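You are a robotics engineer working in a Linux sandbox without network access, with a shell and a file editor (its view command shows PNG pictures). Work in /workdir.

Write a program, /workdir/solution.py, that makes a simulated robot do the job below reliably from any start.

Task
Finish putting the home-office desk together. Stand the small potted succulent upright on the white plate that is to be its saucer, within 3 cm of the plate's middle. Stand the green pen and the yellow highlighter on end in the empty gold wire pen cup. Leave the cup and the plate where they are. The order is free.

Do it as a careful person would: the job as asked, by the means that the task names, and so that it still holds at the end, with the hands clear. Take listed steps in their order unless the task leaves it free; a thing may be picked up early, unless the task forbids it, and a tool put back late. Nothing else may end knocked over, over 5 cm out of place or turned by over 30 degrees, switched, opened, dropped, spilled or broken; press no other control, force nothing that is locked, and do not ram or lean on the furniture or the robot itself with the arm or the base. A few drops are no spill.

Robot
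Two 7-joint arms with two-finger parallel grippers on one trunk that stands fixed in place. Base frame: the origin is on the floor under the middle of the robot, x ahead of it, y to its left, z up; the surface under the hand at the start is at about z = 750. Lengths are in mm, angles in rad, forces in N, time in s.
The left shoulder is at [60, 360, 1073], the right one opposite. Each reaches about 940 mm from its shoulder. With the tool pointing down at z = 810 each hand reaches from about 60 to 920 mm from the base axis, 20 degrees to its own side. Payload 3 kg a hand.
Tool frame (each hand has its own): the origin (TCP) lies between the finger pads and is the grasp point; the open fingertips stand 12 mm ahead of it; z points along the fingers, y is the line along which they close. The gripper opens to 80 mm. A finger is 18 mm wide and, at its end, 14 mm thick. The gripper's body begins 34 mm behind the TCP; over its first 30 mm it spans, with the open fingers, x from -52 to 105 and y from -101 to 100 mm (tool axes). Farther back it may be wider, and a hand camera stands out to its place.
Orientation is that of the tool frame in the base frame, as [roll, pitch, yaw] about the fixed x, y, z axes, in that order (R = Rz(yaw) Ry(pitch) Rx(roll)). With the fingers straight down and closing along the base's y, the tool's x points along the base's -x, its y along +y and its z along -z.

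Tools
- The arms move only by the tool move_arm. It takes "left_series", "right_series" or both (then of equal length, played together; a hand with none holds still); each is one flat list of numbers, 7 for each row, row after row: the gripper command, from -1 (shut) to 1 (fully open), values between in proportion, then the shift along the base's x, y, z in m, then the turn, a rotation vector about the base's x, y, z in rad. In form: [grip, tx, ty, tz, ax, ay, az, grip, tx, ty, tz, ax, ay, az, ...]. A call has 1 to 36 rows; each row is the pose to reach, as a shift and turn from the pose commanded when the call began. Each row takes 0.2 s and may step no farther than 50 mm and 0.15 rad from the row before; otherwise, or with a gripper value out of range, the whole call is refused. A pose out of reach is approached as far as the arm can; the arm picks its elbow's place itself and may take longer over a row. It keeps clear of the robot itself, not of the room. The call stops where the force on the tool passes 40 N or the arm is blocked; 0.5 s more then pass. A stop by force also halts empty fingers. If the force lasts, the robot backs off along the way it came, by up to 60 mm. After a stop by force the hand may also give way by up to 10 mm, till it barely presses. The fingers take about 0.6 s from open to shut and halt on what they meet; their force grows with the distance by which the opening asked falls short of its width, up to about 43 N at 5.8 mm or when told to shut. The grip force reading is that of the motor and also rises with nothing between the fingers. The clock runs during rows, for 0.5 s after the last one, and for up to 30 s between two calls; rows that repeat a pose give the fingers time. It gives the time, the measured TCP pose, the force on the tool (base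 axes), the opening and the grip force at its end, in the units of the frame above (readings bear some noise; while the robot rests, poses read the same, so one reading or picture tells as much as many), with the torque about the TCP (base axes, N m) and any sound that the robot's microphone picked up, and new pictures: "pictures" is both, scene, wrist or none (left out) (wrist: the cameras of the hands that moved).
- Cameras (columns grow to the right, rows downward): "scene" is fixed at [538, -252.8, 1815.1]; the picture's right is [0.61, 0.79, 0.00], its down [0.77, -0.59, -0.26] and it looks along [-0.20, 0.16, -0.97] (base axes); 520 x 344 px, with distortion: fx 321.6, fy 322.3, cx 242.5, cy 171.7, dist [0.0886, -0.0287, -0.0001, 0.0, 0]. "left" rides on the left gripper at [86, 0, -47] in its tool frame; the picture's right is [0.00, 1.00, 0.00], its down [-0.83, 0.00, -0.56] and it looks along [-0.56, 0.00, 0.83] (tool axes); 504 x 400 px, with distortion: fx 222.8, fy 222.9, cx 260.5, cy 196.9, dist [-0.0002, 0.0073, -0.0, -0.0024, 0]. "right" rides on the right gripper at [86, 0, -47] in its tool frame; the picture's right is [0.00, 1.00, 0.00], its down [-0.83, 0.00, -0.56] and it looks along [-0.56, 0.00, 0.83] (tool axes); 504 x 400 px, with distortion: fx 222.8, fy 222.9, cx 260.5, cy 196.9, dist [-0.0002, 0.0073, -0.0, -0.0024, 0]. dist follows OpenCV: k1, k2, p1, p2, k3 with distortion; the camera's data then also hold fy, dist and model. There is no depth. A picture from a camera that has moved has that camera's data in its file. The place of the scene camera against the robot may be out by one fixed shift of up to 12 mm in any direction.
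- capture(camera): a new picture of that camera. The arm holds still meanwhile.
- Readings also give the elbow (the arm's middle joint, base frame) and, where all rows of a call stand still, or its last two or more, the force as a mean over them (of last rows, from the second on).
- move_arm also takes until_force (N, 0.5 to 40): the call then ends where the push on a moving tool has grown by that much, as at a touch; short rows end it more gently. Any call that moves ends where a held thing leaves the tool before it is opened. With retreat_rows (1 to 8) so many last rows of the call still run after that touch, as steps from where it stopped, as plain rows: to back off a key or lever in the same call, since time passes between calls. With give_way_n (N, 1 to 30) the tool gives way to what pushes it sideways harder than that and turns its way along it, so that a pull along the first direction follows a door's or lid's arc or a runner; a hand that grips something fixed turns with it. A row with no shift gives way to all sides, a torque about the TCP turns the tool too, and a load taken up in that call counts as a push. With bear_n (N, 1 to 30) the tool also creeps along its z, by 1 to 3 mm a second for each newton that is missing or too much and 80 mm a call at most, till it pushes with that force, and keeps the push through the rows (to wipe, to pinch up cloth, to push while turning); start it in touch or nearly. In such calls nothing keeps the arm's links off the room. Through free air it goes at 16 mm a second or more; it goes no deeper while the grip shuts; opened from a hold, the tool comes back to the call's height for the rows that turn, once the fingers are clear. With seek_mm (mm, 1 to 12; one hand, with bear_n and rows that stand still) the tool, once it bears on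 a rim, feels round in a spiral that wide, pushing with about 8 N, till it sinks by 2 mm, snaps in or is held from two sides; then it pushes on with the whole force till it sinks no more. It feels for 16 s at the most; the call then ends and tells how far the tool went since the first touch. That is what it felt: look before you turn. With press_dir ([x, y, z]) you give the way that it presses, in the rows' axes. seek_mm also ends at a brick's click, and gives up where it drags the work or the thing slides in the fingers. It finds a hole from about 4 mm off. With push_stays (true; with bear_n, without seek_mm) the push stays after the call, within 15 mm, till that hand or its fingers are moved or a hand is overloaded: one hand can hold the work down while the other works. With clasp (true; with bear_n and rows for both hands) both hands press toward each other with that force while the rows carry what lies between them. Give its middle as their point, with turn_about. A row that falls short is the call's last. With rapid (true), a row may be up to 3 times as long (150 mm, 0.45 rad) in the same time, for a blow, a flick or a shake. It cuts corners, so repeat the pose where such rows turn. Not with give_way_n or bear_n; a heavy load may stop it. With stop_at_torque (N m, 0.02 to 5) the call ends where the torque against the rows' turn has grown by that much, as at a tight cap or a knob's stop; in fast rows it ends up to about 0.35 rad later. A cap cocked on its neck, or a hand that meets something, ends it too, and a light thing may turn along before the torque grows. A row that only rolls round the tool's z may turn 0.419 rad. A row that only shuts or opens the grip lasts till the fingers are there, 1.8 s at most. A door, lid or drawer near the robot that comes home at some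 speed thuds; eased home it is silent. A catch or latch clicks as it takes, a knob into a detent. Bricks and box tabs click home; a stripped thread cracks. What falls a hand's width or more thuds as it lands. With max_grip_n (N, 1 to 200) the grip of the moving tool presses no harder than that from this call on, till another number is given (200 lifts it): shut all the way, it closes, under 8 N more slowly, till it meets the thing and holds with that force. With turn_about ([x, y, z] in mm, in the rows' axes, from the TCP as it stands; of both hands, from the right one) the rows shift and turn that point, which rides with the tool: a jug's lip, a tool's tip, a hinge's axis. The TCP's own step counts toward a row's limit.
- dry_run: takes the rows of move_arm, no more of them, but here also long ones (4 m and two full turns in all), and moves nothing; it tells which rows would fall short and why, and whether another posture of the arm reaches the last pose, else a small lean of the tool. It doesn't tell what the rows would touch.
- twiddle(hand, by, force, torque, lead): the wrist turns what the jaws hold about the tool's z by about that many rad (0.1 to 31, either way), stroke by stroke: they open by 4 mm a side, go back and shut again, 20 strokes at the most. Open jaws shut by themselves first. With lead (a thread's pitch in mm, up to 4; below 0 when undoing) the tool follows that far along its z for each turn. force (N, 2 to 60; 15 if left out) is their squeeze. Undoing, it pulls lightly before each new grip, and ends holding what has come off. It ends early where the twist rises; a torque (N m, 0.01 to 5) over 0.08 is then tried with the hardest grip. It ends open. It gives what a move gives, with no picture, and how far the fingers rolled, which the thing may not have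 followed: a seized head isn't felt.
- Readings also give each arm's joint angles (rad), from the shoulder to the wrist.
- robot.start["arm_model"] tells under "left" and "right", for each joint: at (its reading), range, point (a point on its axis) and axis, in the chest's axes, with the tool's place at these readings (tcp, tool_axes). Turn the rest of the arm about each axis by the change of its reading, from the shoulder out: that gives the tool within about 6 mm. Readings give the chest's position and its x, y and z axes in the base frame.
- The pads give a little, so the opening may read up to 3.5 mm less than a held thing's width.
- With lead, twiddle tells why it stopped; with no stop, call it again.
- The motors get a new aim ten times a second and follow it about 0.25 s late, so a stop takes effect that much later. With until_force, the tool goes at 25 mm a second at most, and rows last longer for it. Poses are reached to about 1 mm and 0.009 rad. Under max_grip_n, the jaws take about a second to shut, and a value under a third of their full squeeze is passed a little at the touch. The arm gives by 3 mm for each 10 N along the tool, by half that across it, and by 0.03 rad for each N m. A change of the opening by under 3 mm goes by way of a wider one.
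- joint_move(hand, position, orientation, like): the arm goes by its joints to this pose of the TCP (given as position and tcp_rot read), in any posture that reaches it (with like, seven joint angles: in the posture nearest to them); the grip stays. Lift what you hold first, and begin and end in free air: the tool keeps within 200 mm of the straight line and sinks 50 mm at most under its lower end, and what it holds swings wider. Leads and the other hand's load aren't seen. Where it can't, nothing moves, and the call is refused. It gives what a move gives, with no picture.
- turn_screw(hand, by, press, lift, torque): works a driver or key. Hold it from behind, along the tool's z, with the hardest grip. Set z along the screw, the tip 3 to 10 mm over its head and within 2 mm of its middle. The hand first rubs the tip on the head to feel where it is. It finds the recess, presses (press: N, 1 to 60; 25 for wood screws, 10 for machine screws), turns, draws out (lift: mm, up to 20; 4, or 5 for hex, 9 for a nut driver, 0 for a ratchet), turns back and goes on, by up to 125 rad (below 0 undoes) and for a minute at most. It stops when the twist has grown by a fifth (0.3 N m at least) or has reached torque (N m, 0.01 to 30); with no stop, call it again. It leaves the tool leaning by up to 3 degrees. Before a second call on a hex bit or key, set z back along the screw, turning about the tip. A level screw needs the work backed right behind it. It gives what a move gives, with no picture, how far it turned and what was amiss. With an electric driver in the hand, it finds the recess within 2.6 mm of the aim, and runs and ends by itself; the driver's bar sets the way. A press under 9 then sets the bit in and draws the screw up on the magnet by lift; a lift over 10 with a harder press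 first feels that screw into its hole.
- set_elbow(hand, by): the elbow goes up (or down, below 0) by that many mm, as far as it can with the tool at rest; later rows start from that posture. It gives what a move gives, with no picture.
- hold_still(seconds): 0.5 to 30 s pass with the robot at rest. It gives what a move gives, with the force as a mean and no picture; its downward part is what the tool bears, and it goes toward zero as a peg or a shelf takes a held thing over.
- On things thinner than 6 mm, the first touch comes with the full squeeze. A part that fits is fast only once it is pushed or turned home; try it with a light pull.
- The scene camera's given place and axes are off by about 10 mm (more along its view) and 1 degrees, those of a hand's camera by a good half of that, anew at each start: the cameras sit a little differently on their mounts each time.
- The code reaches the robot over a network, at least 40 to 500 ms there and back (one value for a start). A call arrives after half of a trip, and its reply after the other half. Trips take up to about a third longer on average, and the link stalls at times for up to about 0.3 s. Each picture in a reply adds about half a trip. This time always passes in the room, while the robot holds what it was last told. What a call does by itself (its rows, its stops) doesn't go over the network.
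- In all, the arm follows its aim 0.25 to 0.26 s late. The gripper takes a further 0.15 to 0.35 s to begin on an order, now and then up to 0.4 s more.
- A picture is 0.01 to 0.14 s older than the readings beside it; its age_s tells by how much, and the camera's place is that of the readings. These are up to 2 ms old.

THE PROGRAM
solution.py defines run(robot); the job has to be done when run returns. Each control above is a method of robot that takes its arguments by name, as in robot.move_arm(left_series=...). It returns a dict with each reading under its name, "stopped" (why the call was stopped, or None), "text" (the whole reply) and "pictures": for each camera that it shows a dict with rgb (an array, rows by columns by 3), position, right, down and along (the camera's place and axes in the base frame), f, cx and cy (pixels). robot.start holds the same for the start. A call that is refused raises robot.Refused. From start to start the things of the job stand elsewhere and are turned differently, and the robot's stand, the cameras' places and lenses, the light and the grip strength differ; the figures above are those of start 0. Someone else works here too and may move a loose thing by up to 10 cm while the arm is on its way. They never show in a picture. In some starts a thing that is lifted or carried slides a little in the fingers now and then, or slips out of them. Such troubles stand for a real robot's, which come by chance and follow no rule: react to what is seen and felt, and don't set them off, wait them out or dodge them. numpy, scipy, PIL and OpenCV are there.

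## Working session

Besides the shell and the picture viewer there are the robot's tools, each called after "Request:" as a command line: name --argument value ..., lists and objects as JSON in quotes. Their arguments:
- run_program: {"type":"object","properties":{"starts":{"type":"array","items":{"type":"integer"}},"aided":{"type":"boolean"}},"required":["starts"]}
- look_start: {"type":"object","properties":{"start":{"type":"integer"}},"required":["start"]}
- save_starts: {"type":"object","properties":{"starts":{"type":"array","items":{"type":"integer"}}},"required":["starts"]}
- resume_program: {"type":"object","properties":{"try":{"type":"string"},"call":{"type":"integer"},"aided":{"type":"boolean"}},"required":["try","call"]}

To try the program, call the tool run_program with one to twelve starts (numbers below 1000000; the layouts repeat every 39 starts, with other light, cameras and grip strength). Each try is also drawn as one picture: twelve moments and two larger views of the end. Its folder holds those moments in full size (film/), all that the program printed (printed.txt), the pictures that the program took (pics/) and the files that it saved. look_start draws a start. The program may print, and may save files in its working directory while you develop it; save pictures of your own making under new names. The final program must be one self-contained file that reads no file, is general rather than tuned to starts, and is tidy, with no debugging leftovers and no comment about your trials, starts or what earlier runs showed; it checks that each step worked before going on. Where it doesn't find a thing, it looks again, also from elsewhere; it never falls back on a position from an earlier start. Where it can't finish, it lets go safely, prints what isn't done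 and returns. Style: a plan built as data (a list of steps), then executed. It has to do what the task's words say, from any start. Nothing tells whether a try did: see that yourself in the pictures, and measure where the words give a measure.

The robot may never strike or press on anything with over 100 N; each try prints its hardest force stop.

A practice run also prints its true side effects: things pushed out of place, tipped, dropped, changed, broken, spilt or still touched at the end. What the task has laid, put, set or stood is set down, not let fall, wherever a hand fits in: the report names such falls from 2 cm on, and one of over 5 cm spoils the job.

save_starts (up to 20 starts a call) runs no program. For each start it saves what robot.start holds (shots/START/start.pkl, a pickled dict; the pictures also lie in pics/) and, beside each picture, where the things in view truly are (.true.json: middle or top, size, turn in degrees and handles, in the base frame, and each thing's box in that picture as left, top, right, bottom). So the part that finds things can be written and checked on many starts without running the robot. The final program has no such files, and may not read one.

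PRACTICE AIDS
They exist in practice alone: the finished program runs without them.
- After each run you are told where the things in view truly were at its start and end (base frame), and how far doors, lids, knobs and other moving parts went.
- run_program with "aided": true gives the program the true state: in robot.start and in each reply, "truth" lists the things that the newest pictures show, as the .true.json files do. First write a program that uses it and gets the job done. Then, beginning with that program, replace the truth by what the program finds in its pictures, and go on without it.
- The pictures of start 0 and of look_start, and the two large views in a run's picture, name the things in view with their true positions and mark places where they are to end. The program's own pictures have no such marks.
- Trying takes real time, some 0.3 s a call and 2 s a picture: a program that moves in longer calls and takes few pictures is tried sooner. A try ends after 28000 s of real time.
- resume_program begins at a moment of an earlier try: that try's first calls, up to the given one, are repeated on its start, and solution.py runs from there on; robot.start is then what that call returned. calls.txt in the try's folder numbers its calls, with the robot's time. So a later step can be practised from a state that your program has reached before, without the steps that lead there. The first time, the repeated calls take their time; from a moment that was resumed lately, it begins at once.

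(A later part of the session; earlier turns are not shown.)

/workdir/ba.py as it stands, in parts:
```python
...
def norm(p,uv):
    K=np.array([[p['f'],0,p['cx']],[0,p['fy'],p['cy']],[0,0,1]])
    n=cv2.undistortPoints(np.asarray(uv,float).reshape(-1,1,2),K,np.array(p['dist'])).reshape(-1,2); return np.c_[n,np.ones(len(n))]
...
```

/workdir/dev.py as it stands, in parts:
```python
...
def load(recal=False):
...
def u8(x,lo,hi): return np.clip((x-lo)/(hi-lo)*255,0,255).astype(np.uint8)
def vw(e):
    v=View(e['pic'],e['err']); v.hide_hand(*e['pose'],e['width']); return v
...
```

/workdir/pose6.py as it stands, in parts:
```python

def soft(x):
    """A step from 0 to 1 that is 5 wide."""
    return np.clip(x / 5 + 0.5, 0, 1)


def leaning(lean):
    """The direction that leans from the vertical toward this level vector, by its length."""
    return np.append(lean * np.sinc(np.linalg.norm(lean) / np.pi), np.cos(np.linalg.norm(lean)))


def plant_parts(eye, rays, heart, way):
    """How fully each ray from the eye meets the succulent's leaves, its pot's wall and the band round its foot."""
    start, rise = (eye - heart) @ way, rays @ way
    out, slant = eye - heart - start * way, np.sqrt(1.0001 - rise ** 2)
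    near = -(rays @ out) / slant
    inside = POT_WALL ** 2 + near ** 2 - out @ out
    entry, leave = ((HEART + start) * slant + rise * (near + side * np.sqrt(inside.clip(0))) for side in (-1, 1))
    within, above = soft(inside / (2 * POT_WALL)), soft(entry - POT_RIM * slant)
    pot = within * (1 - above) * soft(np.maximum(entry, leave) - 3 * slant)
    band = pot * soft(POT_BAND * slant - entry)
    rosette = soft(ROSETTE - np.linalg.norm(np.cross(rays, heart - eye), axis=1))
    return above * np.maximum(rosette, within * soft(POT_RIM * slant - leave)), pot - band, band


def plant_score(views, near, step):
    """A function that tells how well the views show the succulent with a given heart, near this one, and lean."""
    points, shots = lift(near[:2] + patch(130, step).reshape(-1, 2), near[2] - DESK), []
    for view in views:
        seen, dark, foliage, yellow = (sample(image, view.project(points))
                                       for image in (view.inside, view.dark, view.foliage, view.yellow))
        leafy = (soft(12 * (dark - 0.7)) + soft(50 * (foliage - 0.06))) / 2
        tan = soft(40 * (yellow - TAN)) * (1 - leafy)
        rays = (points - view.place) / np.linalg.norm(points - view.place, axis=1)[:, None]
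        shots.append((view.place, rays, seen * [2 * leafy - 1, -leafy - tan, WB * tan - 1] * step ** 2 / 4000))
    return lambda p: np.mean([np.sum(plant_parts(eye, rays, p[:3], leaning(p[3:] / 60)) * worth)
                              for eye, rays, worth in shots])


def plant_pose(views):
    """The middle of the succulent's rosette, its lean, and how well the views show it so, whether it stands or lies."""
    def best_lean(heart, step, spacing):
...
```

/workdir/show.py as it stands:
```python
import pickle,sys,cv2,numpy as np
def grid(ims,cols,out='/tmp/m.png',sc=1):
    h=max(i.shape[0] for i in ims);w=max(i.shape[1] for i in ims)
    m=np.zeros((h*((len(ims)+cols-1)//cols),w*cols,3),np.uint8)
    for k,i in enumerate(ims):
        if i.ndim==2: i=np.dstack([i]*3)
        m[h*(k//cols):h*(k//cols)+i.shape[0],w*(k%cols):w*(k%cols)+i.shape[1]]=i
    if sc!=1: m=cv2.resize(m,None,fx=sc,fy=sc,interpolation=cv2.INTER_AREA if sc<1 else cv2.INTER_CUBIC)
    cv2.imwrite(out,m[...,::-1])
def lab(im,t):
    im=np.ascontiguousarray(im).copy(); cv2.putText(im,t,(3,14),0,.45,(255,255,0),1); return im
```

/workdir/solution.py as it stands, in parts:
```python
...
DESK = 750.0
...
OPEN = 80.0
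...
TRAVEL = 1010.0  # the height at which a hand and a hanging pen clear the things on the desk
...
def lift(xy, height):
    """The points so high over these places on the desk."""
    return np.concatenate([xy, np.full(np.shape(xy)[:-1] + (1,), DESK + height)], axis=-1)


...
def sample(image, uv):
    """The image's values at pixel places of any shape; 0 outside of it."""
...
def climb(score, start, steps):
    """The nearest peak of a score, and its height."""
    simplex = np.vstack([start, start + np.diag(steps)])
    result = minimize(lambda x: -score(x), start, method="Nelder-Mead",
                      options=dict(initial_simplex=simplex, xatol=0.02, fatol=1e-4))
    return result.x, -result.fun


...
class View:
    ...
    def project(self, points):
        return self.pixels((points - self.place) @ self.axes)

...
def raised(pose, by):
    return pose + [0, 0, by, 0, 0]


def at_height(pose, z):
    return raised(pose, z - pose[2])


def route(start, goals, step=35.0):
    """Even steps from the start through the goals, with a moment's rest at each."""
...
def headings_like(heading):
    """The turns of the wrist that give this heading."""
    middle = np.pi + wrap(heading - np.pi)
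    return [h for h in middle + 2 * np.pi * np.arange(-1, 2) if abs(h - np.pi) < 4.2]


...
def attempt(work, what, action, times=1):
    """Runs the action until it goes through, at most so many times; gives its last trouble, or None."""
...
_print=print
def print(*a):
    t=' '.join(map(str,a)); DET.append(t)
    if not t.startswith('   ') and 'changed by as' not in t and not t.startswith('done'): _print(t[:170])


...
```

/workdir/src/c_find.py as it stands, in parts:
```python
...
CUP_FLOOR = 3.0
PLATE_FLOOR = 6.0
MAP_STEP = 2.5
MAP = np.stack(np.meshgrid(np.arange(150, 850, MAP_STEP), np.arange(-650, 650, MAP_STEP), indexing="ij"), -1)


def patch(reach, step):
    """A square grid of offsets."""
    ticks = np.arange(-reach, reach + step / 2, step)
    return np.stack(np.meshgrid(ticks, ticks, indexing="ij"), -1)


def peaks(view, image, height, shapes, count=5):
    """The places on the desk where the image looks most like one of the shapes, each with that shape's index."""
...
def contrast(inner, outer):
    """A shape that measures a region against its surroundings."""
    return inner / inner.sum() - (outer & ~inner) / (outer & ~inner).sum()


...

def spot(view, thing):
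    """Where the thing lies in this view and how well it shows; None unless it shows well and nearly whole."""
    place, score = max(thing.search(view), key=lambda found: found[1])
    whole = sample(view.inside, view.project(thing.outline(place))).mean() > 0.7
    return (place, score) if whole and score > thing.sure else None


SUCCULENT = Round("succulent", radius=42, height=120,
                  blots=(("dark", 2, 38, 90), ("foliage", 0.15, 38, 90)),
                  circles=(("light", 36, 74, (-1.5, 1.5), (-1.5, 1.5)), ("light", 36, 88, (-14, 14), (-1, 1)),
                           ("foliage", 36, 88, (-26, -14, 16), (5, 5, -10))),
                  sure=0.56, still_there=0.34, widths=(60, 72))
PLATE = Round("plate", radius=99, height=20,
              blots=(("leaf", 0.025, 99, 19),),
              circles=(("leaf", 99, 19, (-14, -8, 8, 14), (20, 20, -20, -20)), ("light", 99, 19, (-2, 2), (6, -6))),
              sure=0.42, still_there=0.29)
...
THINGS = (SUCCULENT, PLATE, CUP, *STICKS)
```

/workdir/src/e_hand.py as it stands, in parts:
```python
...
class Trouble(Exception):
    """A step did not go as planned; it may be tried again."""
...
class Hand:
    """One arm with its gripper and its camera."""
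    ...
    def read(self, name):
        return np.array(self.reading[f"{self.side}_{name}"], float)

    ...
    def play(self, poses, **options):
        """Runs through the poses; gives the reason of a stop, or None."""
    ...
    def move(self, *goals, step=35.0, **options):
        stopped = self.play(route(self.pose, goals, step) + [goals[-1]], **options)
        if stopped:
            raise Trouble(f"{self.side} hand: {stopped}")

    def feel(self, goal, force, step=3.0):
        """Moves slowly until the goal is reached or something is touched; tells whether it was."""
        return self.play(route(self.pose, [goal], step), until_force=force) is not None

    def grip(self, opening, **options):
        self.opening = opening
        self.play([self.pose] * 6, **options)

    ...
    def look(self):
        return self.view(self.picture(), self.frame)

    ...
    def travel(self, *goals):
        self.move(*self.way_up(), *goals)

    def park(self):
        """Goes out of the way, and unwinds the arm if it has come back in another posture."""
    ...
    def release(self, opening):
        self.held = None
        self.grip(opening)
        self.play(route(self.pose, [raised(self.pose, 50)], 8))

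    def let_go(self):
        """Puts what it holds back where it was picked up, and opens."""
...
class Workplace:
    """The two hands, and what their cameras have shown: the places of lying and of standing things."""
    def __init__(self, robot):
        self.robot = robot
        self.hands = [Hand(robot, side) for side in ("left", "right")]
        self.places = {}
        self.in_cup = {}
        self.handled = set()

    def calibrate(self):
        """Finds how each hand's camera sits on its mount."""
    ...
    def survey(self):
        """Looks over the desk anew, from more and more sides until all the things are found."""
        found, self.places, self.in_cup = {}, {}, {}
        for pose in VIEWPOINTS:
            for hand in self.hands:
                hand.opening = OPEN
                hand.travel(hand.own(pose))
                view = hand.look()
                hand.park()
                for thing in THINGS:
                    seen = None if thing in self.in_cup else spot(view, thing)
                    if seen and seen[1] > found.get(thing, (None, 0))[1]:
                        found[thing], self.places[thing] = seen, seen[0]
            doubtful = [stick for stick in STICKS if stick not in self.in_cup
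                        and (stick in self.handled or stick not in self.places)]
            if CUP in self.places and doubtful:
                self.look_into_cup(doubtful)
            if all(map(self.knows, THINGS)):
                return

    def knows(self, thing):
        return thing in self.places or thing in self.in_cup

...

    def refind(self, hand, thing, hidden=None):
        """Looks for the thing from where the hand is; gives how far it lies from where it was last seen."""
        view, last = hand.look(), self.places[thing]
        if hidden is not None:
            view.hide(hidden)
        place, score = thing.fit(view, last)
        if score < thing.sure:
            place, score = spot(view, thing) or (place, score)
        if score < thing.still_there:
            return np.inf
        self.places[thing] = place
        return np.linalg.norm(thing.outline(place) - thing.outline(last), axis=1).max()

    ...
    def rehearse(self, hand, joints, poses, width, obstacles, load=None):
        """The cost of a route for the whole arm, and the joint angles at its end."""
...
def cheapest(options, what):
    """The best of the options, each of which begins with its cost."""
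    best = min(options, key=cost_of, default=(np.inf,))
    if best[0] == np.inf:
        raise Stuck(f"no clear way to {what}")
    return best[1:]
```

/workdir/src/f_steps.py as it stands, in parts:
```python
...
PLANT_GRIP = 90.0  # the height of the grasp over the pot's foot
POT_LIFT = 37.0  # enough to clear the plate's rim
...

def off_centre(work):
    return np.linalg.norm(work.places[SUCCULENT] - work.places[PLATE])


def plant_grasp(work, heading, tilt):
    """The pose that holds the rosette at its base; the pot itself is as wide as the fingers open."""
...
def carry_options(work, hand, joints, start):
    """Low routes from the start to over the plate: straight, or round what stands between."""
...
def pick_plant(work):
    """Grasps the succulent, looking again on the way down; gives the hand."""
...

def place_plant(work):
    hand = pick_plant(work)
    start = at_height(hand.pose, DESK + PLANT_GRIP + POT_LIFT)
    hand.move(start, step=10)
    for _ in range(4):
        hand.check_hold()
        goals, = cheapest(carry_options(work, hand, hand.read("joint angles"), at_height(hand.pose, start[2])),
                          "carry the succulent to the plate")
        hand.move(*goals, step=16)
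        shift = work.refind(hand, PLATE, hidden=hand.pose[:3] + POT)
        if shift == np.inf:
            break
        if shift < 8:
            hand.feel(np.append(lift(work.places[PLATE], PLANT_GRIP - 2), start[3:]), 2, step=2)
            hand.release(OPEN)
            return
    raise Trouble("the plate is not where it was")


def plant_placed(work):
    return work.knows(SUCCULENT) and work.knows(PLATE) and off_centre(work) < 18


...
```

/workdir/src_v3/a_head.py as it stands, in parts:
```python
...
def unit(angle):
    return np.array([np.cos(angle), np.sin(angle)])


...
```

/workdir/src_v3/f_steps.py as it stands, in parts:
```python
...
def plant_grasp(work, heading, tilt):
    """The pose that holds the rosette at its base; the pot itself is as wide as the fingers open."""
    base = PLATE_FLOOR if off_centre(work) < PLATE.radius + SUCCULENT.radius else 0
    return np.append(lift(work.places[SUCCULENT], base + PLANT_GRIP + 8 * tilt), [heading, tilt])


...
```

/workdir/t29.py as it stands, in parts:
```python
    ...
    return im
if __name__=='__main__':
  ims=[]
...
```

```bash
cd /workdir && rm -rf src_rim && cp -r src src_rim && cp src_v3/*.py src/ && python - <<'E'
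import re
def sub(f,a,b):
    s=open(f).read(); assert s.count(a)==1,(f,a,s.count(a)); open(f,'w').write(s.replace(a,b))
new='''

def soft(x):
    """A step from 0 to 1 that is 5 wide."""
    return np.clip(x / 5 + 0.5, 0, 1)


def leaning(lean):
    """The direction that leans from the vertical toward this level vector, by its length."""
    return np.append(lean * np.sinc(np.linalg.norm(lean) / np.pi), np.cos(np.linalg.norm(lean)))


def plant_parts(eye, rays, heart, way):
    """How fully each ray from the eye meets the succulent's leaves, its pot's wall and the band round its foot."""
    start, rise = (eye - heart) @ way, rays @ way
    out, slant = eye - heart - start * way, np.sqrt(1.0001 - rise ** 2)
    near = -(rays @ out) / slant
    inside = POT_MOUTH ** 2 + near ** 2 - out @ out
    entry, leave = ((HEART + start) * slant + rise * (near + side * np.sqrt(inside.clip(0))) for side in (-1, 1))
    within, above = soft(inside / (2 * POT_MOUTH)), soft(entry - POT_RIM * slant)
    pot = within * (1 - above) * soft(np.maximum(entry, leave) - POT_BAND[0] * slant)
    band = pot * soft(POT_BAND[1] * slant - entry)
    rosette = soft(ROSETTE - np.linalg.norm(np.cross(rays, heart - eye), axis=1))
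    return above * np.maximum(rosette, within * soft(POT_RIM * slant - leave)), pot - band, band


def plant_score(views, near, step):
    """A function of the succulent's heart, near this place, and its lean in degrees: how well the views show it so."""
    points, shots = lift(near[:2] + patch(130, step).reshape(-1, 2), near[2] - DESK), []
    for view in views:
        seen, dark, foliage, yellow = (sample(image, view.project(points))
                                       for image in (view.inside, view.dark, view.foliage, view.yellow))
        leafy = (soft(12 * (dark - 0.7)) + soft(50 * (foliage - 0.06))) / 2
        tan = soft(40 * (yellow - 0.12)) * (1 - leafy)
        rays = (points - view.place) / np.linalg.norm(points - view.place, axis=1)[:, None]
        shots.append((view.place, rays, seen * [2 * leafy - 1, -leafy - tan, 2.5 * tan - 1] * step ** 2 / 4000))
    return lambda p: np.mean([np.sum(plant_parts(eye, rays, p[:3], leaning(np.radians(p[3:]))) * worth)
                              for eye, rays, worth in shots])


def plant_pose(views):
    """The succulent's heart and lean, whether it stands or lies, and how well the views show it so."""
    def best_lean(heart, step, spacing):
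        score = plant_score(views, heart, step)
        tries = [np.append(heart, lean) for lean in patch(120, spacing).reshape(-1, 2) if np.linalg.norm(lean) < 125]
        return max(((p, score(p)) for p in tries), key=lambda found: found[1])

    distance = np.linalg.norm(patch(55, MAP_STEP), axis=-1)
    hearts = [lift(xy, height) for height in (42, 90) for view in views for image, limit, *_ in SUCCULENT.blots
              for xy, _ in peaks(view, np.clip(getattr(view, image), -limit, limit), height,
                                 [contrast(distance < 30, distance < 55)], 1)]
    found = []
    for pose, _ in sorted((best_lean(heart, 8, 30) for heart in hearts), key=lambda found: -found[1])[:3]:
        pose, _ = climb(plant_score(views, pose[:3], 5), pose, [8] * 5)
        found.append(climb(plant_score(views, pose[:3], 3), best_lean(pose[:3], 5, 10)[0], [4] * 5))
    pose, fit = max(found, key=lambda found: found[1])
    return pose[:3], np.radians(pose[3:]), fit


def spot(view, thing):'''
sub('src/c_find.py','\n\ndef spot(view, thing):',new)
sub('src/c_find.py','PLATE_FLOOR = 6.0\n','''PLATE_FLOOR = 6.0
POT_MOUTH, ROSETTE = 36.5, 32.0  # radii
POT_BAND, POT_RIM, HEART = (3, 17), 75.5, 85.0  # heights over the pot's foot; the heart is the rosette's middle
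''')
sub('src/e_hand.py','''        self.in_cup = {}
        self.handled''','''        self.in_cup = {}
        self.askew = None  # the succulent's heart and lean, unless it stands on flat ground
        self.handled''')
sub('src/e_hand.py','found, self.places, self.in_cup = {}, {}, {}','found, self.places, self.in_cup, self.askew = {}, {}, {}, None')
sub('src/e_hand.py','''            if all(map(self.knows, THINGS)):''','''            if PLATE in self.places and (SUCCULENT in self.handled or SUCCULENT not in self.places):
                self.look_round_plant()
            if all(map(self.knows, THINGS)):''')
sub('src/e_hand.py','''    def refind(self''','''    def look_round_plant(self):
        """Finds whether the succulent stands on flat ground, leans on the plate's rim or lies."""
        middle = self.places.get(SUCCULENT, self.places[PLATE])
        hand, views = self.hands[int(middle[1] < 0)], []
        for x, y, turn in ((0, 110, -0.5), (-60, 0, 0), (0, -110, 0.5)):
            hand.travel(np.array([*middle + (x, y), TRAVEL + 20, np.pi + turn, 0.15]))
            views.append(hand.look())
        hand.park()
        heart, lean, fit = plant_pose(views)
        if fit > 0.4:
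            self.places[SUCCULENT] = heart[:2]
            if heart[2] < DESK + 68 or 30 < self.off_centre() < 135:
                self.askew = heart, lean
            else:
                self.askew = None
                self.handled.discard(SUCCULENT)

    def off_centre(self):
        return np.linalg.norm(self.places[SUCCULENT] - self.places[PLATE])

    def refind(self''')
f='src/f_steps.py'
sub(f,'''def off_centre(work):
    return np.linalg.norm(work.places[SUCCULENT] - work.places[PLATE])


''','')
s=open(f).read().replace('off_centre(work)','work.off_centre()'); open(f,'w').write(s)
sub(f,'PLATE.radius + SUCCULENT.radius else 0','PLATE.radius else 0')
sub(f,'''def place_plant(work):
    hand = pick''','''def set_down(work, hand):
    hand.feel(np.append(lift(work.places[PLATE], PLANT_GRIP - 2), hand.pose[3:]), 2, step=2)
    hand.release(OPEN)


def carry_plant(work):
    hand = pick''')
sub(f,'''            hand.feel(np.append(lift(work.places[PLATE], PLANT_GRIP - 2), start[3:]), 2, step=2)
            hand.release(OPEN)
''','''            set_down(work, hand)
''')
sub(f,'''def plant_placed(work):
    return work.knows(SUCCULENT) and work.knows(PLATE) and''','''def turned_upright(grasp, heading, tilt):
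    """The poses that lift a leaning or lying succulent off its support and turn it upright."""
    return [raised(grasp, 10 + 16 * (grasp[4] - tilt)),
            np.append(lift(grasp[:2], PLANT_GRIP + POT_LIFT), [heading, tilt])]


def righting_options(work):
    """Ways to take a leaning or lying succulent: cost, hand, grasp, and the heading and tilt that put it upright."""
    heart, lean = work.askew
    for hand, tilt, turn in itertools.product(work.hands, (0, -0.6, -0.75, -0.9, -1.05), (0, -1, 1)):
        for heading in headings_like(np.arctan2(-lean[1], -lean[0])):
            grasp = np.append(heart + (6 - 2 * tilt) * leaning(lean), [heading, np.linalg.norm(lean) + tilt])
            goals = [at_height(hand.pose, TRAVEL), at_height(grasp, TRAVEL), grasp,
                     *turned_upright(grasp, heading + turn, tilt)]
            obstacles = work.obstacles(hand, but=(SUCCULENT,))
            cost, joints = work.rehearse(hand, hand.read("joint angles"), route(hand.pose, goals), OPEN, obstacles)
            if cost < np.inf:
                cost += min(map(cost_of, carry_options(work, hand, joints, goals[-1])))
                yield cost + 2 * abs(turn) - 4 * tilt, hand, grasp, heading + turn, tilt


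def right_plant(work):
    """Takes the succulent as it leans or lies, turns it upright and stands it on the plate."""
    hand, grasp, heading, tilt = cheapest(righting_options(work), "take the fallen succulent")
    heart, lean = work.askew
    hand.opening = OPEN
    hand.travel(at_height(grasp, TRAVEL), raised(grasp, 90))
    score = plant_score([hand.look()], heart, 3)
    xy, fit = climb(lambda xy: score(np.r_[xy, heart[2], np.degrees(lean)]), heart[:2], [4, 4])
    if fit < 0.3 or np.linalg.norm(xy - heart[:2]) > 12:
        raise Trouble("the succulent is not where it was")
    grasp[:2] += (xy - heart[:2]) / 2
    hand.move(raised(grasp, 50), step=10)
    hand.feel(grasp, 3, step=4)
    if hand.pose[2] > grasp[2] + 8:
        raise Trouble("the fingers did not get round the succulent")
    hand.take(SUCCULENT, 35)
    hand.move(*turned_upright(grasp, heading, tilt), step=8)
    goals, = cheapest(carry_options(work, hand, hand.read("joint angles"), hand.pose), "carry the succulent")
    hand.move(*goals, step=16)
    set_down(work, hand)


def place_plant(work):
    work.handled.add(SUCCULENT)
    (right_plant if work.askew else carry_plant)(work)


def plant_placed(work):
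    return work.knows(SUCCULENT) and work.knows(PLATE) and not work.askew and''')
E
cat > exp3.py <<'E'


exec(open('/workdir/exp2.py').read().split('def run')[0]) if 0 else None
def say(tag):
    t=TRUTH['potted succulent']; p=np.array(TRUTH['side plate']['centre']); c=np.array(t['centre']); _print(tag,'off',np.linalg.norm((c-p)[:2]).round(),'z',c[2],'tilt',t.get('tilt'))
_take=Hand.take
def take(self,thing,force):
    try: _take(self,thing,force)
    finally: _print(' take',self.pose.round(1),'w',self.read('width'),self.side[0])
Hand.take=take
_sd=set_down
def set_down(work,hand):
    hand.look(); say(f' held {hand.pose.round(1)} w {hand.read("width")}'); _sd(work,hand)
_pp=plant_pose
def plant_pose(v):
    r=_pp(v); t=TRUTH.get('potted succulent'); print(f'   pose {r[0]} {np.degrees(r[1])} {r[2]:.2f}'); _print(' fit err',(r[0]-25*leaning(r[1])-t['centre']).round(1),'lean',np.degrees(np.linalg.norm(r[1])).round(),f'{r[2]:.2f}'); return r
def run(robot):
    rng=np.random.default_rng(int(robot.start['left_position'][0]*10))
    work=Workplace(robot); work.calibrate()
    try:
        for d in OFFS:
            topple(work,d+rng.uniform(-4,4)); work.handled.add(SUCCULENT)
            for k in range(4):
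                work.survey(); say(f'd={d}')
                if plant_placed(work) or not work.knows(SUCCULENT): break
                attempt(work,'x',lambda:place_plant(work))
                for h in work.hands: h.let_go(); h.park()
            if not plant_placed(work): break
    finally: pickle.dump(LOG,open('log.pkl','wb')); open('det.txt','w').write('\n'.join(DET))
def topple(work,d):
    for k in range(4):
        work.survey()
        try:
            hand=pick_plant(work); start=at_height(hand.pose,DESK+PLANT_GRIP+POT_LIFT); hand.move(start,step=10)
            way=start[:2]-work.places[PLATE]
            if np.linalg.norm(way)>50: WAY[:]=way/np.linalg.norm(way)
            way=WAY
            hand.move(np.append(work.places[PLATE]+(d+30)*way,start[2:]),step=16)
            hand.opening=OPEN; hand.held=None
            hand.play(route(hand.pose,[np.append(work.places[PLATE]+(d-10)*way,start[2:])],16)); hand.grip(OPEN)
            hand.release(OPEN); hand.park(); return
        except Trouble as t:
            _print('setup',str(t)[:60]); [h.let_go() for h in work.hands]; [h.park() for h in work.hands]
WAY=np.array([0,1.]); OFFS=(78,108,95)
E
sed -i '/^exec(open/d' exp3.py; python build.py dev && cat exp3.py >> solution.py; awk 'length>120' src/*.py
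```

```text
(no output)
```

Request:
run_program --starts '[3,5,12]' --aided true

```text
start 3: the program ran to its end; ended at 629 s after 213 calls; force stops 0; side effects: none; picture: runs/020_start3/film.png
truly, at the start (base frame, mm): potted succulent middle [530.0, 19.0, 810.0], turned -90.0 degrees; side plate middle [441.0, -280.0, 760.0], turned -13.0 degrees; pen middle [451.0, 39.0, 755.0], turned 96.0 degrees; pen cup top [600.0, 210.0, 753.0], turned -90.0 degrees; highlighter middle [423.0, 369.0, 758.0], turned 47.0 degrees; mug middle [720.0, -120.0, 797.0], turned -120.0 degrees; pen cup middle [600.0, 210.0, 801.0], turned -90.0 degrees; stapler arm middle [766.0, -311.0, 791.0], turned to -0.0 degrees (shut 0.0, open 9.0); stapler middle [765.0, -310.0, 766.0], turned -62.0 degrees; number pad clear key middle [724.0, 341.0, 761.0], slid to -0.0 (shut 0.0, open 2.0); whiteboard eraser middle [710.0, 75.0, 764.0], turned -66.0 degrees; right arrow key middle [724.0, 406.0, 761.0], slid to -0.0 (shut 0.0, open 2.0); down arrow key middle [724.0, 426.0, 761.0], slid to -0.0 (shut 0.0, open 2.0); number pad dot key middle [745.0, 331.0, 761.0], slid to -0.0 (shut 0.0, open 2.0); number pad plus key middle [745.0, 312.0, 761.0], slid to -0.0 (shut 0.0, open 2.0); number pad zero key middle [745.0, 360.0, 761.0], slid to -0.0 (shut 0.0, open 2.0)
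truly, at the end (base frame, mm): potted succulent middle [435.0, -279.0, 816.0], turned -34.0 degrees; side plate middle [438.0, -279.0, 760.0], turned -16.0 degrees; pen middle [451.0, 39.0, 755.0], turned 96.0 degrees; pen cup top [600.0, 210.0, 753.0], turned -90.0 degrees; highlighter middle [423.0, 369.0, 758.0], turned 47.0 degrees; rubber stamp middle [650.0, -650.0, 789.0], turned -55.0 degrees; ink pad middle [675.0, -750.0, 758.0], turned -90.0 degrees; right desk drawer middle [500.0, -505.0, 654.0], slid to 0.0 (shut 0.0, open 320.0)
truly, parts that move: stapler arm turns from 0 (shut) to 9 (open) degrees: -0 at the start, -0 to -0 on the way, -0 at the end; number pad clear key slides from 0 (shut) to 2 (open) mm: -0 at the start, -0 to -0 on the way, -0 at the end; right arrow key slides from 0 (shut) to 2 (open) mm: -0 at the start, -0 to -0 on the way, -0 at the end; down arrow key slides from 0 (shut) to 2 (open) mm: -0 at the start, -0 to -0 on the way, -0 at the end; number pad dot key slides from 0 (shut) to 2 (open) mm: -0 at the start, -0 to -0 on the way, -0 at the end; number pad plus key slides from 0 (shut) to 2 (open) mm: -0 at the start, -0 to -0 on the way, -0 at the end; number pad zero key slides from 0 (shut) to 2 (open) mm: -0 at the start, -0 to -0 on the way, -0 at the end; number pad dash key slides from 0 (shut) to 2 (open) mm: -0 at the start, -0 to -0 on the way, -0 at the end
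 take [530.7  18.2 839.4   3.1   0. ] w 69.1 l
 fit err [ 1.2 -0.1  0.7] lean 25.0 0.79
d=78 off 66.0 z 824.0 tilt 24
 take [ 457.7 -228.7  853.     1.3    0.4] w 69.1 l
 held [ 443.4 -282.7  877.1    1.3   -0. ] w 69.1 off 5.0 z 846.0 tilt 1
 fit err [7.1 1.7 1.6] lean 18.0 0.69
d=78 off 4.0 z 816.0 tilt 0
 take [ 442.7 -285.8  847.8    3.1   -0. ] w 69.4 l
 fit err [ 0.5 -0.1  2.1] lean 93.0 0.66
d=108 off 200.0 z 790.0 tilt 90
 take [499.3 -53.8 790.    4.5   1. ] w 69.0 r
 held [ 437.7 -279.2  877.     5.5   -0.6] w 69.0 off 3.0 z 843.0 tilt 3
344 r n=32 [ 400.  -600.  1080.     3.1    0. ] err [ 0.   0.4 -1.1] w 79.9 F [-0.1  0.3  0.2] q [-2.59  0.81  2.15  2.43 -0.69  1.31 -0.05] dq 0.27 
 fit err [6.7 0.2 0.4] lean 18.0 0.69
d=108 off 3.0 z 816.0 tilt 0
 take [ 440.  -276.1  846.     3.1   -0. ] w 69.3 l
 fit err [ 3.7  6.9 -0.7] lean 20.0 0.72
d=95 off 97.0 z 830.0 tilt 0
 take [ 468.4 -191.7  857.4    1.1    0.4] w 69.1 l
 held [ 441.  -279.6  877.     1.1    0. ] w 69.1 off 6.0 z 847.0 tilt 20
 fit err [ 8.  -0.2  0.5] lean 20.0 0.70
d=95 off 28.0 z 816.0 tilt 0
 take [ 430.6 -303.   848.3    3.1    0.3] w 69.2 r
 held [ 441.  -279.3  876.2    3.1    0.2] w 69.2 off 1.0 z 845.0 tilt 1
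 fit err [7.6 0.  0.8] lean 18.0 0.68
d=95 off 3.0 z 816.0 tilt 0

start 5: the program ran to its end; ended at 718 s after 238 calls; force stops 0; side effects: none; picture: runs/020_start5/film.png
truly, at the start (base frame, mm): potted succulent middle [571.0, -40.0, 810.0], turned -80.0 degrees; side plate middle [476.0, -375.0, 760.0], turned -106.0 degrees; pen middle [413.0, -86.0, 755.0], turned 162.0 degrees; pen cup top [600.0, 110.0, 753.0], turned -90.0 degrees; highlighter middle [530.0, 317.0, 758.0], turned 177.0 degrees; pen cup middle [600.0, 110.0, 801.0], turned -90.0 degrees; mug middle [720.0, -220.0, 797.0], turned -120.0 degrees; number pad clear key middle [724.0, 241.0, 761.0], slid to -0.0 (shut 0.0, open 2.0); right arrow key middle [724.0, 306.0, 761.0], slid to -0.0 (shut 0.0, open 2.0); down arrow key middle [724.0, 326.0, 761.0], slid to -0.0 (shut 0.0, open 2.0); number pad zero key middle [745.0, 260.0, 761.0], slid to -0.0 (shut 0.0, open 2.0); number pad dot key middle [745.0, 231.0, 761.0], slid to -0.0 (shut 0.0, open 2.0); number pad plus key middle [745.0, 212.0, 761.0], slid to -0.0 (shut 0.0, open 2.0); up arrow key middle [724.0, 345.0, 761.0], slid to -0.0 (shut 0.0, open 2.0); right shift key middle [745.0, 309.0, 761.0], slid to -0.0 (shut 0.0, open 2.0); slash key middle [745.0, 331.0, 761.0], slid to -0.0 (shut 0.0, open 2.0)
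truly, at the end (base frame, mm): potted succulent middle [477.0, -380.0, 816.0], turned 35.0 degrees; side plate middle [475.0, -375.0, 760.0], turned -106.0 degrees; pen middle [413.0, -86.0, 755.0], turned 162.0 degrees; highlighter middle [530.0, 317.0, 758.0], turned 177.0 degrees; rubber stamp middle [650.0, -750.0, 789.0], turned -55.0 degrees; right desk drawer middle [500.0, -605.0, 654.0], slid to 0.0 (shut 0.0, open 320.0)
truly, parts that move: number pad clear key slides from 0 (shut) to 2 (open) mm: -0 at the start, -0 to -0 on the way, -0 at the end; right arrow key slides from 0 (shut) to 2 (open) mm: -0 at the start, -0 to -0 on the way, -0 at the end; down arrow key slides from 0 (shut) to 2 (open) mm: -0 at the start, -0 to -0 on the way, -0 at the end; number pad zero key slides from 0 (shut) to 2 (open) mm: -0 at the start, -0 to -0 on the way, -0 at the end; number pad dot key slides from 0 (shut) to 2 (open) mm: -0 at the start, -0 to -0 on the way, -0 at the end; number pad plus key slides from 0 (shut) to 2 (open) mm: -0 at the start, -0 to -0 on the way, -0 at the end; up arrow key slides from 0 (shut) to 2 (open) mm: -0 at the start, -0 to -0 on the way, -0 at the end; right shift key slides from 0 (shut) to 2 (open) mm: -0 at the start, -0 to -0 on the way, -0 at the end
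 take [571.7 -40.9 837.6   3.1  -0. ] w 69.2 r
 fit err [ 1.  -0.7 -1.8] lean 21.0 0.68
d=78 off 65.0 z 824.0 tilt 20
 take [ 492.4 -324.5  852.7    1.3    0.4] w 69.2 r
 held [ 475.6 -378.   877.7    2.3   -0. ] w 69.2 off 3.0 z 847.0 tilt 1
 fit err [ 6.5  0.4 -1.4] lean 17.0 0.63
d=78 off 4.0 z 816.0 tilt 0
 take [ 479.8 -378.4  845.4    3.1    0. ] w 69.3 r
 fit err [ 6.6  5.2 -3.6] lean 22.0 0.65
d=108 off 100.0 z 830.0 tilt 0
 take [ 502.8 -283.4  855.8    1.     0.4] w 68.6 r
 held [ 476.7 -378.   876.3    2.    -0. ] w 68.6 off 9.0 z 846.0 tilt 24
 fit err [ 7.7  1.2 -1.3] lean 19.0 0.63
d=108 off 34.0 z 816.0 tilt 0
 take [ 490.5 -407.3  846.4    6.7   -0.4] w 69.1 r
 held [ 476.  -377.7  875.6    5.7   -0.8] w 69.1 off 5.0 z 846.0 tilt 19
 fit err [ 8.6  0.6 -2. ] lean 20.0 0.64
d=108 off 24.0 z 816.0 tilt 0
 take [ 456.9 -361.   845.6    3.1   -0. ] w 69.4 r
 held [ 476.8 -378.2  876.6    3.1   -0. ] w 69.4 off 3.0 z 847.0 tilt 0
 fit err [ 8.  -1.2 -1.5] lean 20.0 0.63
d=108 off 2.0 z 816.0 tilt 0
 take [ 475.3 -375.5  847.6    3.1    0. ] w 69.0 r
 fit err [ 1.2  0.2 -1.9] lean 24.0 0.67
d=95 off 66.0 z 824.0 tilt 22
 take [ 492.  -323.7  849.7    1.3    0.4] w 69.1 r
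 held [ 475.6 -375.8  875.7    2.3   -0. ] w 69.1 off 1.0 z 848.0 tilt 2
 fit err [ 7.6  1.  -1.1] lean 19.0 0.62
d=95 off 5.0 z 816.0 tilt 0

start 12: the program ran to its end; ended at 528 s after 185 calls; force stops 0; side effects: none; picture: runs/020_start12/film.png
truly, at the start (base frame, mm): potted succulent middle [533.0, 37.0, 810.0], turned -104.0 degrees; side plate middle [391.0, -289.0, 760.0], turned 37.0 degrees; pen middle [400.0, -8.0, 755.0], turned 86.0 degrees; pen cup top [550.0, 210.0, 753.0], turned -90.0 degrees; highlighter middle [494.0, 416.0, 758.0], turned 142.0 degrees; mug middle [670.0, -120.0, 797.0], turned -120.0 degrees; pen cup middle [550.0, 210.0, 801.0], turned -90.0 degrees; stapler arm middle [716.0, -311.0, 791.0], turned to -0.0 degrees (shut 0.0, open 9.0); number pad clear key middle [674.0, 341.0, 761.0], slid to -0.0 (shut 0.0, open 2.0); right arrow key middle [674.0, 406.0, 761.0], slid to -0.0 (shut 0.0, open 2.0); number pad dot key middle [695.0, 331.0, 761.0], slid to -0.0 (shut 0.0, open 2.0); number pad plus key middle [695.0, 312.0, 761.0], slid to -0.0 (shut 0.0, open 2.0); number pad zero key middle [695.0, 360.0, 761.0], slid to -0.0 (shut 0.0, open 2.0); down arrow key middle [674.0, 426.0, 761.0], slid to -0.0 (shut 0.0, open 2.0); right shift key middle [695.0, 409.0, 761.0], slid to -0.0 (shut 0.0, open 2.0); up arrow key middle [674.0, 445.0, 761.0], slid to -0.0 (shut 0.0, open 2.0)
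truly, at the end (base frame, mm): potted succulent middle [384.0, -291.0, 816.0], turned -40.0 degrees; side plate middle [390.0, -289.0, 760.0], turned 36.0 degrees; pen middle [400.0, -8.0, 755.0], turned 86.0 degrees; pen cup top [550.0, 210.0, 753.0], turned -90.0 degrees; highlighter middle [494.0, 416.0, 758.0], turned 142.0 degrees; rubber stamp middle [600.0, -650.0, 789.0], turned -55.0 degrees; ink pad middle [625.0, -750.0, 758.0], turned -90.0 degrees; alt key middle [674.0, 623.0, 761.0], slid to -0.0 (shut 0.0, open 2.0); space key middle [674.0, 557.0, 761.0], slid to -0.0 (shut 0.0, open 2.0); ctrl key middle [674.0, 648.0, 761.0], slid to -0.0 (shut 0.0, open 2.0); notebook middle [670.0, -510.0, 756.0], turned -99.0 degrees; z key middle [695.0, 606.0, 761.0], slid to -0.0 (shut 0.0, open 2.0); x key middle [695.0, 587.0, 761.0], slid to -0.0 (shut 0.0, open 2.0); print key middle [674.0, 489.0, 761.0], slid to -0.0 (shut 0.0, open 2.0); c key middle [695.0, 567.0, 761.0], slid to -0.0 (shut 0.0, open 2.0); shift key middle [695.0, 638.0, 761.0], slid to -0.0 (shut 0.0, open 2.0)
truly, parts that move: stapler arm turns from 0 (shut) to 9 (open) degrees: -0 at the start, -0 to -0 on the way, -0 at the end; number pad clear key slides from 0 (shut) to 2 (open) mm: -0 at the start, -0 to -0 on the way, -0 at the end; right arrow key slides from 0 (shut) to 2 (open) mm: -0 at the start, -0 to -0 on the way, -0 at the end; number pad dot key slides from 0 (shut) to 2 (open) mm: -0 at the start, -0 to -0 on the way, -0 at the end; number pad plus key slides from 0 (shut) to 2 (open) mm: -0 at the start, -0 to -0 on the way, -0 at the end; number pad zero key slides from 0 (shut) to 2 (open) mm: -0 at the start, -0 to -0 on the way, -0 at the end; down arrow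 key slides from 0 (shut) to 2 (open) mm: -0 at the start, -0 to -0 on the way, -0 at the end; right shift key slides from 0 (shut) to 2 (open) mm: -0 at the start, -0 to -0 on the way, -0 at the end
 take [531.9  37.  840.4   3.1  -0. ] w 69.3 l
 fit err [-0.9  0.1 -3. ] lean 24.0 0.75
d=78 off 64.0 z 824.0 tilt 22
 take [ 411.6 -240.3  849.2    1.2    0.4] w 69.1 l
 held [ 387.3 -291.2  875.8    1.2    0. ] w 69.1 off 4.0 z 848.0 tilt 2
 fit err [ 6.3  1.2 -2.2] lean 21.0 0.65
d=78 off 5.0 z 816.0 tilt 0
 take [ 387.6 -292.5  847.1    3.1    0. ] w 69.3 l
 fit err [-3.5 -1.8 -0.8] lean 94.0 0.62
d=108 off 188.0 z 790.0 tilt 90
 take [476.7 -89.8 786.6   4.3   0.9] w 69.4 r
 held [ 384.4 -290.8  877.6    5.3   -0.7] w 69.4 off 5.0 z 847.0 tilt 4
324 r n=31 [ 400.  -600.  1080.     3.1    0. ] err [-0.4 -0.2  0.2] w 79.8 F [-0.4  0.7  0.2] q [-2.57  0.83  2.14  2.42 -0.69  1.32 -0.04] dq None 
 fit err [ 5.1  2.9 -2. ] lean 20.0 0.66
d=108 off 7.0 z 816.0 tilt 0
 take [ 383.8 -287.3  846.7    3.1   -0. ] w 69.2 l
 fit err [-0.8 -0.6 -3.4] lean 26.0 0.71
d=95 off 65.0 z 824.0 tilt 24
 take [ 411.4 -240.5  849.4    1.2    0.4] w 69.2 l
 held [ 385.6 -291.   875.3    1.2    0. ] w 69.2 off 4.0 z 848.0 tilt 2
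 fit err [ 5.1  4.1 -2. ] lean 21.0 0.67
d=95 off 6.0 z 816.0 tilt 0
```

```bash
cd /workdir && cat > t33.py <<'E'
from dev import *
def sets(runs):
    D=[]
    for f in runs:
        log=pickle.load(open(f,'rb')); ii=[i for i,e in enumerate(log) if e['tag']=='look_round_plant']
        for i in ii[::3]:
            T=log[i+2]['T']; p=T['potted succulent']; c=np.array(p['centre']); inw=np.array(T['side plate']['centre'])[:2]-c[:2]; inw/=np.linalg.norm(inw)+1e-9
            t=np.radians(p['tilt'])
            if t>1:
                d=unit(np.radians(p['yaw']+90)); inw=d*np.sign(d@inw)*(-1 if np.linalg.norm(np.array(T['side plate']['centre'])[:2]-c[:2])>99 else 1)
            D.append((f[5:-8],i,log[i:i+3],c+25*leaning(inw*t),inw*t))
    return D
def overlay(e,heart,way):
    v=vw(e); mid=heart-30*way; u0=v.project(mid); S=3; R=62
    pts=mid+np.pad(patch(160,.5).reshape(-1,2),((0,0),(0,1))); rays=pts-v.place; rays/=np.linalg.norm(rays,axis=1)[:,None]
    parts=plant_parts(v.place,rays,heart,way); uv=(v.project(pts)-u0+R)*S
    M=np.float32([[S,0,(R-u0[0])*S],[0,S,(R-u0[1])*S]]); im=cv2.warpAffine(np.dstack([u8(v.yellow,-.05,.3)]*3),M,(2*R*S,2*R*S),flags=cv2.INTER_CUBIC)
    for p,c in zip(parts,((0,255,0),(0,128,255),(255,0,0))):
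        q=uv[abs(p-.5)<.03].astype(int); q=q[(q.min(1)>=0)&(q.max(1)<2*R*S)]; im[q[:,1],q[:,0]]=c
    return im
if __name__=='__main__':
    D=sets(sorted(glob.glob('runs/020*/log.pkl'))); print(len(D))
    ims=[]
    for k in (0,1,8):
        n,i,es,h,l=D[k]; ims+=[overlay(e,h,leaning(l)) for e in es]+[cv2.resize(es[0]['pic']['rgb'],(372,372))]
    grid(ims,4)
E
python t33.py
```

```text
21
```

View /tmp/m.png

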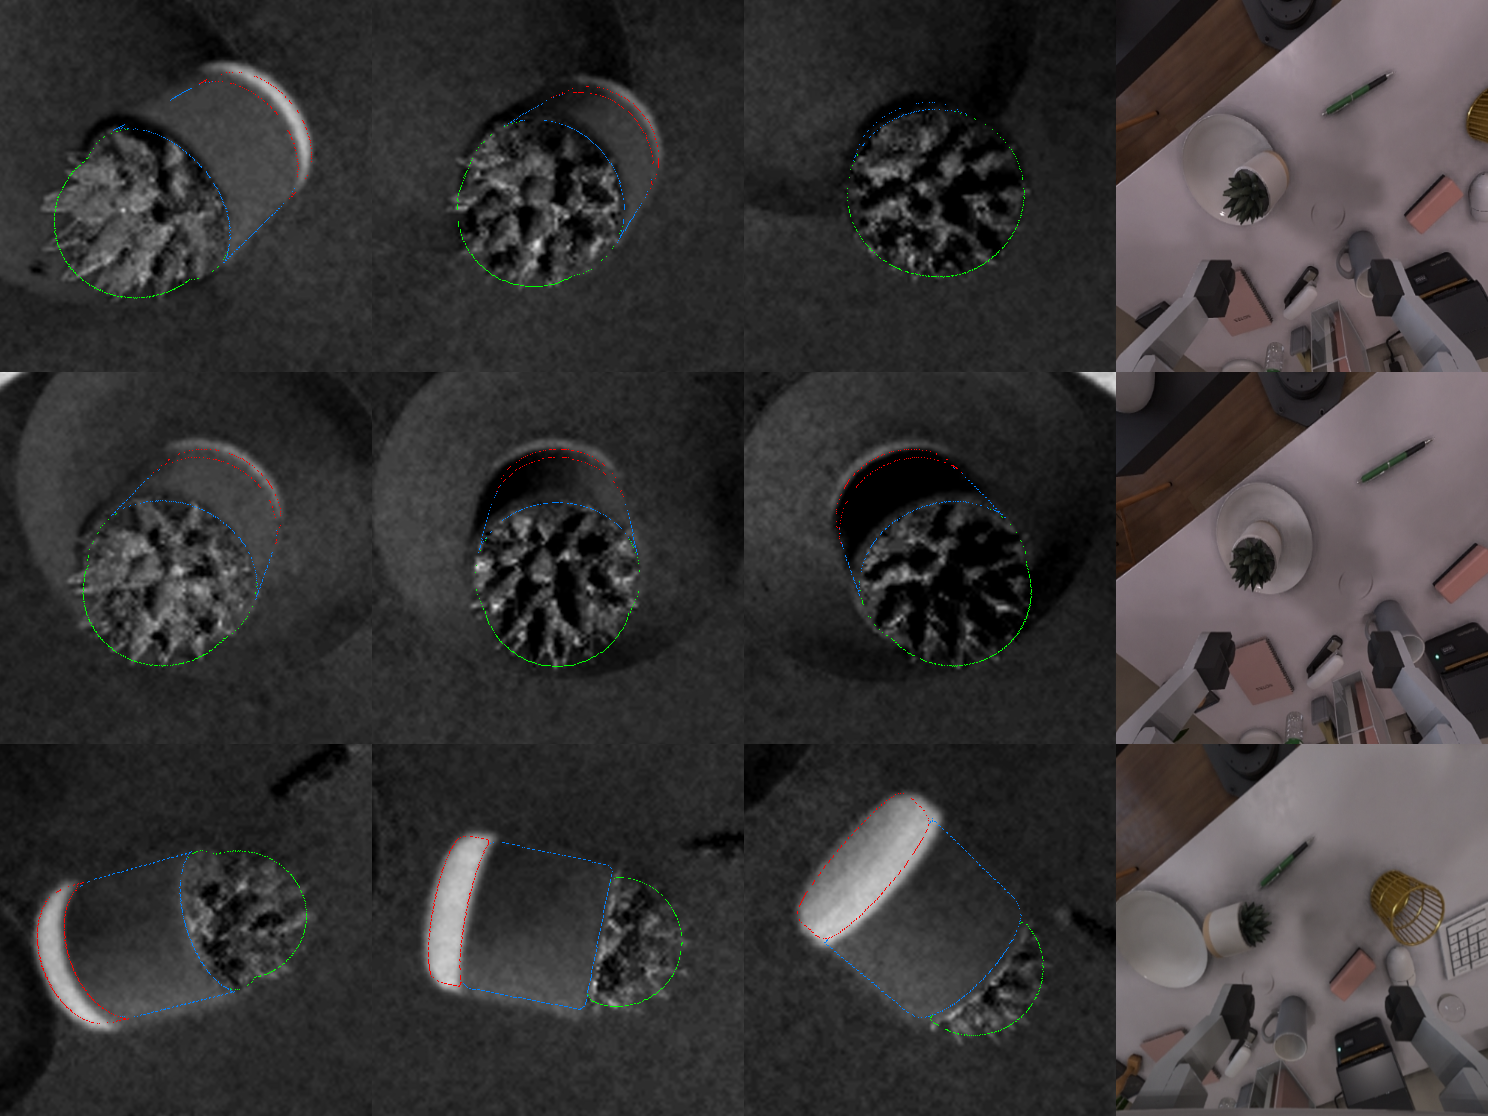

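```bash
cd /workdir && cat > t34.py <<'E'
from t33 import *
import t33, dev, sys
from multiprocessing import Pool
src=open('src/c_find.py').read(); src=src[src.index('def plant_parts'):src.index('def spot')]
src=src.replace('POT_MOUTH','Q["R"]').replace('POT_RIM','Q["rim"]').replace('POT_BAND[0]','Q["b0"]').replace('POT_BAND[1]','Q["b1"]').replace('ROSETTE','Q["ros"]').replace('yellow - 0.12','yellow - Q["tan"]').replace('-leafy - tan, 2.5 * tan - 1','-leafy - Q["wt"]*tan, Q["wb"] * tan - Q["neg"]').replace('soft(40 *','soft(Q["k"] *')
exec(src)
Q=dict(R=36.5,rim=75.5,b0=3,b1=17,ros=32,tan=.12,wt=1,wb=2.5,neg=1,k=40)
D=sets(sorted(glob.glob('runs/020*/log.pkl')))
D=[d for k,d in enumerate(D) if k not in (3,6,10,11,13,16,20)]
def one(a):
    k,q=a; Q.update(q); n,i,es,h0,l0=D[k]; views=[vw(e) for e in es]
    sc=plant_score(views,h0,5); tries=[np.append(h0+[1,-1,1],l) for l in patch(120,10).reshape(-1,2) if np.linalg.norm(l-np.degrees(l0))<45]
    p,f=climb(plant_score(views,h0,3),max(tries,key=sc),[4]*5); w0=leaning(l0)
    return np.linalg.norm(p[:3]-h0),(p[:3]-h0)@w0,np.degrees(np.arccos(leaning(np.radians(p[3:]))@w0)),f
if __name__=='__main__':
  print([round(np.degrees(np.linalg.norm(d[4]))) for d in D])
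  with Pool(2) as pool:
    for ch in eval(sys.argv[1]):
        Q.update(ch); E=np.array(pool.map(one,[(k,dict(Q)) for k in range(len(D))]))
        print(ch,'pos',E[:,0].mean().round(1),E[:,0].max().round(1),'along',E[:,1].mean().round(1),'ang',E[:,2].round().astype(int),'fit',E[:,3].min().round(2),flush=True)
E
OMP_NUM_THREADS=1 timeout 550 python t34.py "[{},dict(neg=.3),dict(R=38.5,rim=76.5),dict(tan=.09),dict(wt=0),dict(neg=0.6,wt=.5),dict(b0=6,b1=18),dict(wb=4,neg=1)]"
```

```text
[22, 0, 90, 24, 0, 0, 90, 0, 0, 0, 0, 0, 0, 22]
{} pos 2.8 4.5 along -2.0 ang [ 2 16  5  2 18 15  3 18 19 13  6  9 12  2] fit 0.61
{'neg': 0.3} pos 3.4 5.7 along -2.5 ang [ 2 22  7  3 15 17  5 21 23 16  5  6 18  2] fit 0.64
{'R': 38.5, 'rim': 76.5} pos 6.1 9.1 along -4.6 ang [ 1 13  6  1 22 25  5 26 26 26  2  2  8  2] fit 0.6
{'tan': 0.09} pos 4.7 7.7 along -2.9 ang [1 2 7 1 2 2 6 2 2 3 2 2 2 2] fit 0.61
{'wt': 0} pos 5.5 7.1 along -4.0 ang [ 2  2  7  2  2 25  5 25 25  3  2  2  3  3] fit 0.61
{'neg': 0.6, 'wt': 0.5} pos 5.0 7.6 along -3.4 ang [ 1  1  6  1 22  1  5 22  2  3  2  2  2  2] fit 0.59
{'b0': 6, 'b1': 18} pos 5.7 8.0 along -4.4 ang [ 3 10  7  2 22 23  5 23 23  3  2  3  2  3] fit 0.6
{'wb': 4, 'neg': 1} pos 4.9 7.6 along -3.4 ang [ 3  1  7  2 12  1  5  1  2  3  2  2  2  3] fit 0.59
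```

```bash
cd /workdir && python - <<'E'
s=open('src/c_find.py').read()
a=s.index('def plant_parts'); b=s.index('def plant_score')
s=s[:a]+'''def plant_parts(eye, rays, heart, way):
    """How fully each ray from the eye meets the succulent's leaves, its pot's wall and the band round its foot."""
    start, rise = (eye - heart) @ way, rays @ way
    out, slant = eye - heart - start * way, np.sqrt(1.0001 - rise ** 2)
    near = -(rays @ out) / slant

    def drum(radius, bottom, top):
        """How fully the rays meet this piece of a cylinder round the pot's axis, and how fully they enter over it."""
        inside = radius ** 2 + near ** 2 - out @ out
        ends = [(HEART + start) * slant + rise * (near + side * np.sqrt(inside.clip(0))) for side in (-1, 1)]
        between = soft(np.maximum(*ends) - bottom * slant) * soft(top * slant - np.minimum(*ends))
        return soft(inside / (2 * radius)) * between, soft(ends[0] - top * slant)

    pot, over_rim = drum(POT_MOUTH, POT_BAND[1], POT_RIM)
    band, over_band = drum(POT_WALL, *POT_BAND)
    rosette = soft(ROSETTE - np.linalg.norm(np.cross(rays, heart - eye), axis=1))
    return over_rim * np.maximum(rosette, pot), (1 - over_rim) * pot * over_band, band * (1 - over_band)


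'''+s[b:]
s=s.replace('POT_MOUTH, ROSETTE = 36.5, 32.0','POT_WALL, POT_MOUTH, ROSETTE = 39.0, 36.5, 32.0')
open('src/c_find.py','w').write(s)
E
sed -i "s/^src=src.replace('POT_MOUTH'/src=src.replace('*POT_BAND','POT_BAND[0],POT_BAND[1]').replace('POT_WALL','Q[\"W\"]').replace('POT_MOUTH'/; s/^Q=dict(/Q=dict(W=39,/" t34.py
OMP_NUM_THREADS=1 timeout 570 python t34.py "[{},dict(tan=.09),dict(b0=6,b1=18),dict(R=35.5),dict(rim=74.5),dict(wb=2),dict(tan=.075),dict(wb=3,tan=.1,k=25),dict(ros=30)]"
```

```text
[22, 0, 90, 24, 0, 0, 90, 0, 0, 0, 0, 0, 0, 22]
{} pos 2.6 4.6 along -1.6 ang [ 2 21  4  1 19 17  2 18 20  7  7 10  7  0] fit 0.61
{'tan': 0.09} pos 2.5 5.0 along -1.6 ang [ 2 22  5  1 11 16  3 12 12  1  0  0  0  0] fit 0.62
{'b0': 6, 'b1': 18} pos 2.8 6.1 along -2.0 ang [ 1 22  6  1 11 19  4 20 12  0  0  0  0  1] fit 0.62
{'R': 35.5} pos 2.9 5.9 along -2.3 ang [ 0 20  6  1 20 20  4 21 19  1  0  0  0  0] fit 0.63
{'rim': 74.5} pos 2.8 5.9 along -2.0 ang [ 1 22  6  1 22 20  4 20 19  1  0  0  0  1] fit 0.63
{'wb': 2} pos 2.7 5.7 along -2.0 ang [ 0 22  6  1 22 20  4 20 19  0  0  0  0  1] fit 0.47
{'tan': 0.075} pos 2.8 6.1 along -2.1 ang [ 1 22  6  1 21 20  5 21 21  0  0  0  0  0] fit 0.39
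{'wb': 3, 'tan': 0.1, 'k': 25} pos 2.8 6.2 along -2.1 ang [ 0 22  6  0 17 19  5 17 17  0  0  0  1  0] fit 0.6
{'ros': 30} pos 2.5 5.2 along 0.1 ang [ 1 17  5  1 19 15  4  2 13  0  0  0  0  1] fit 0.61
```

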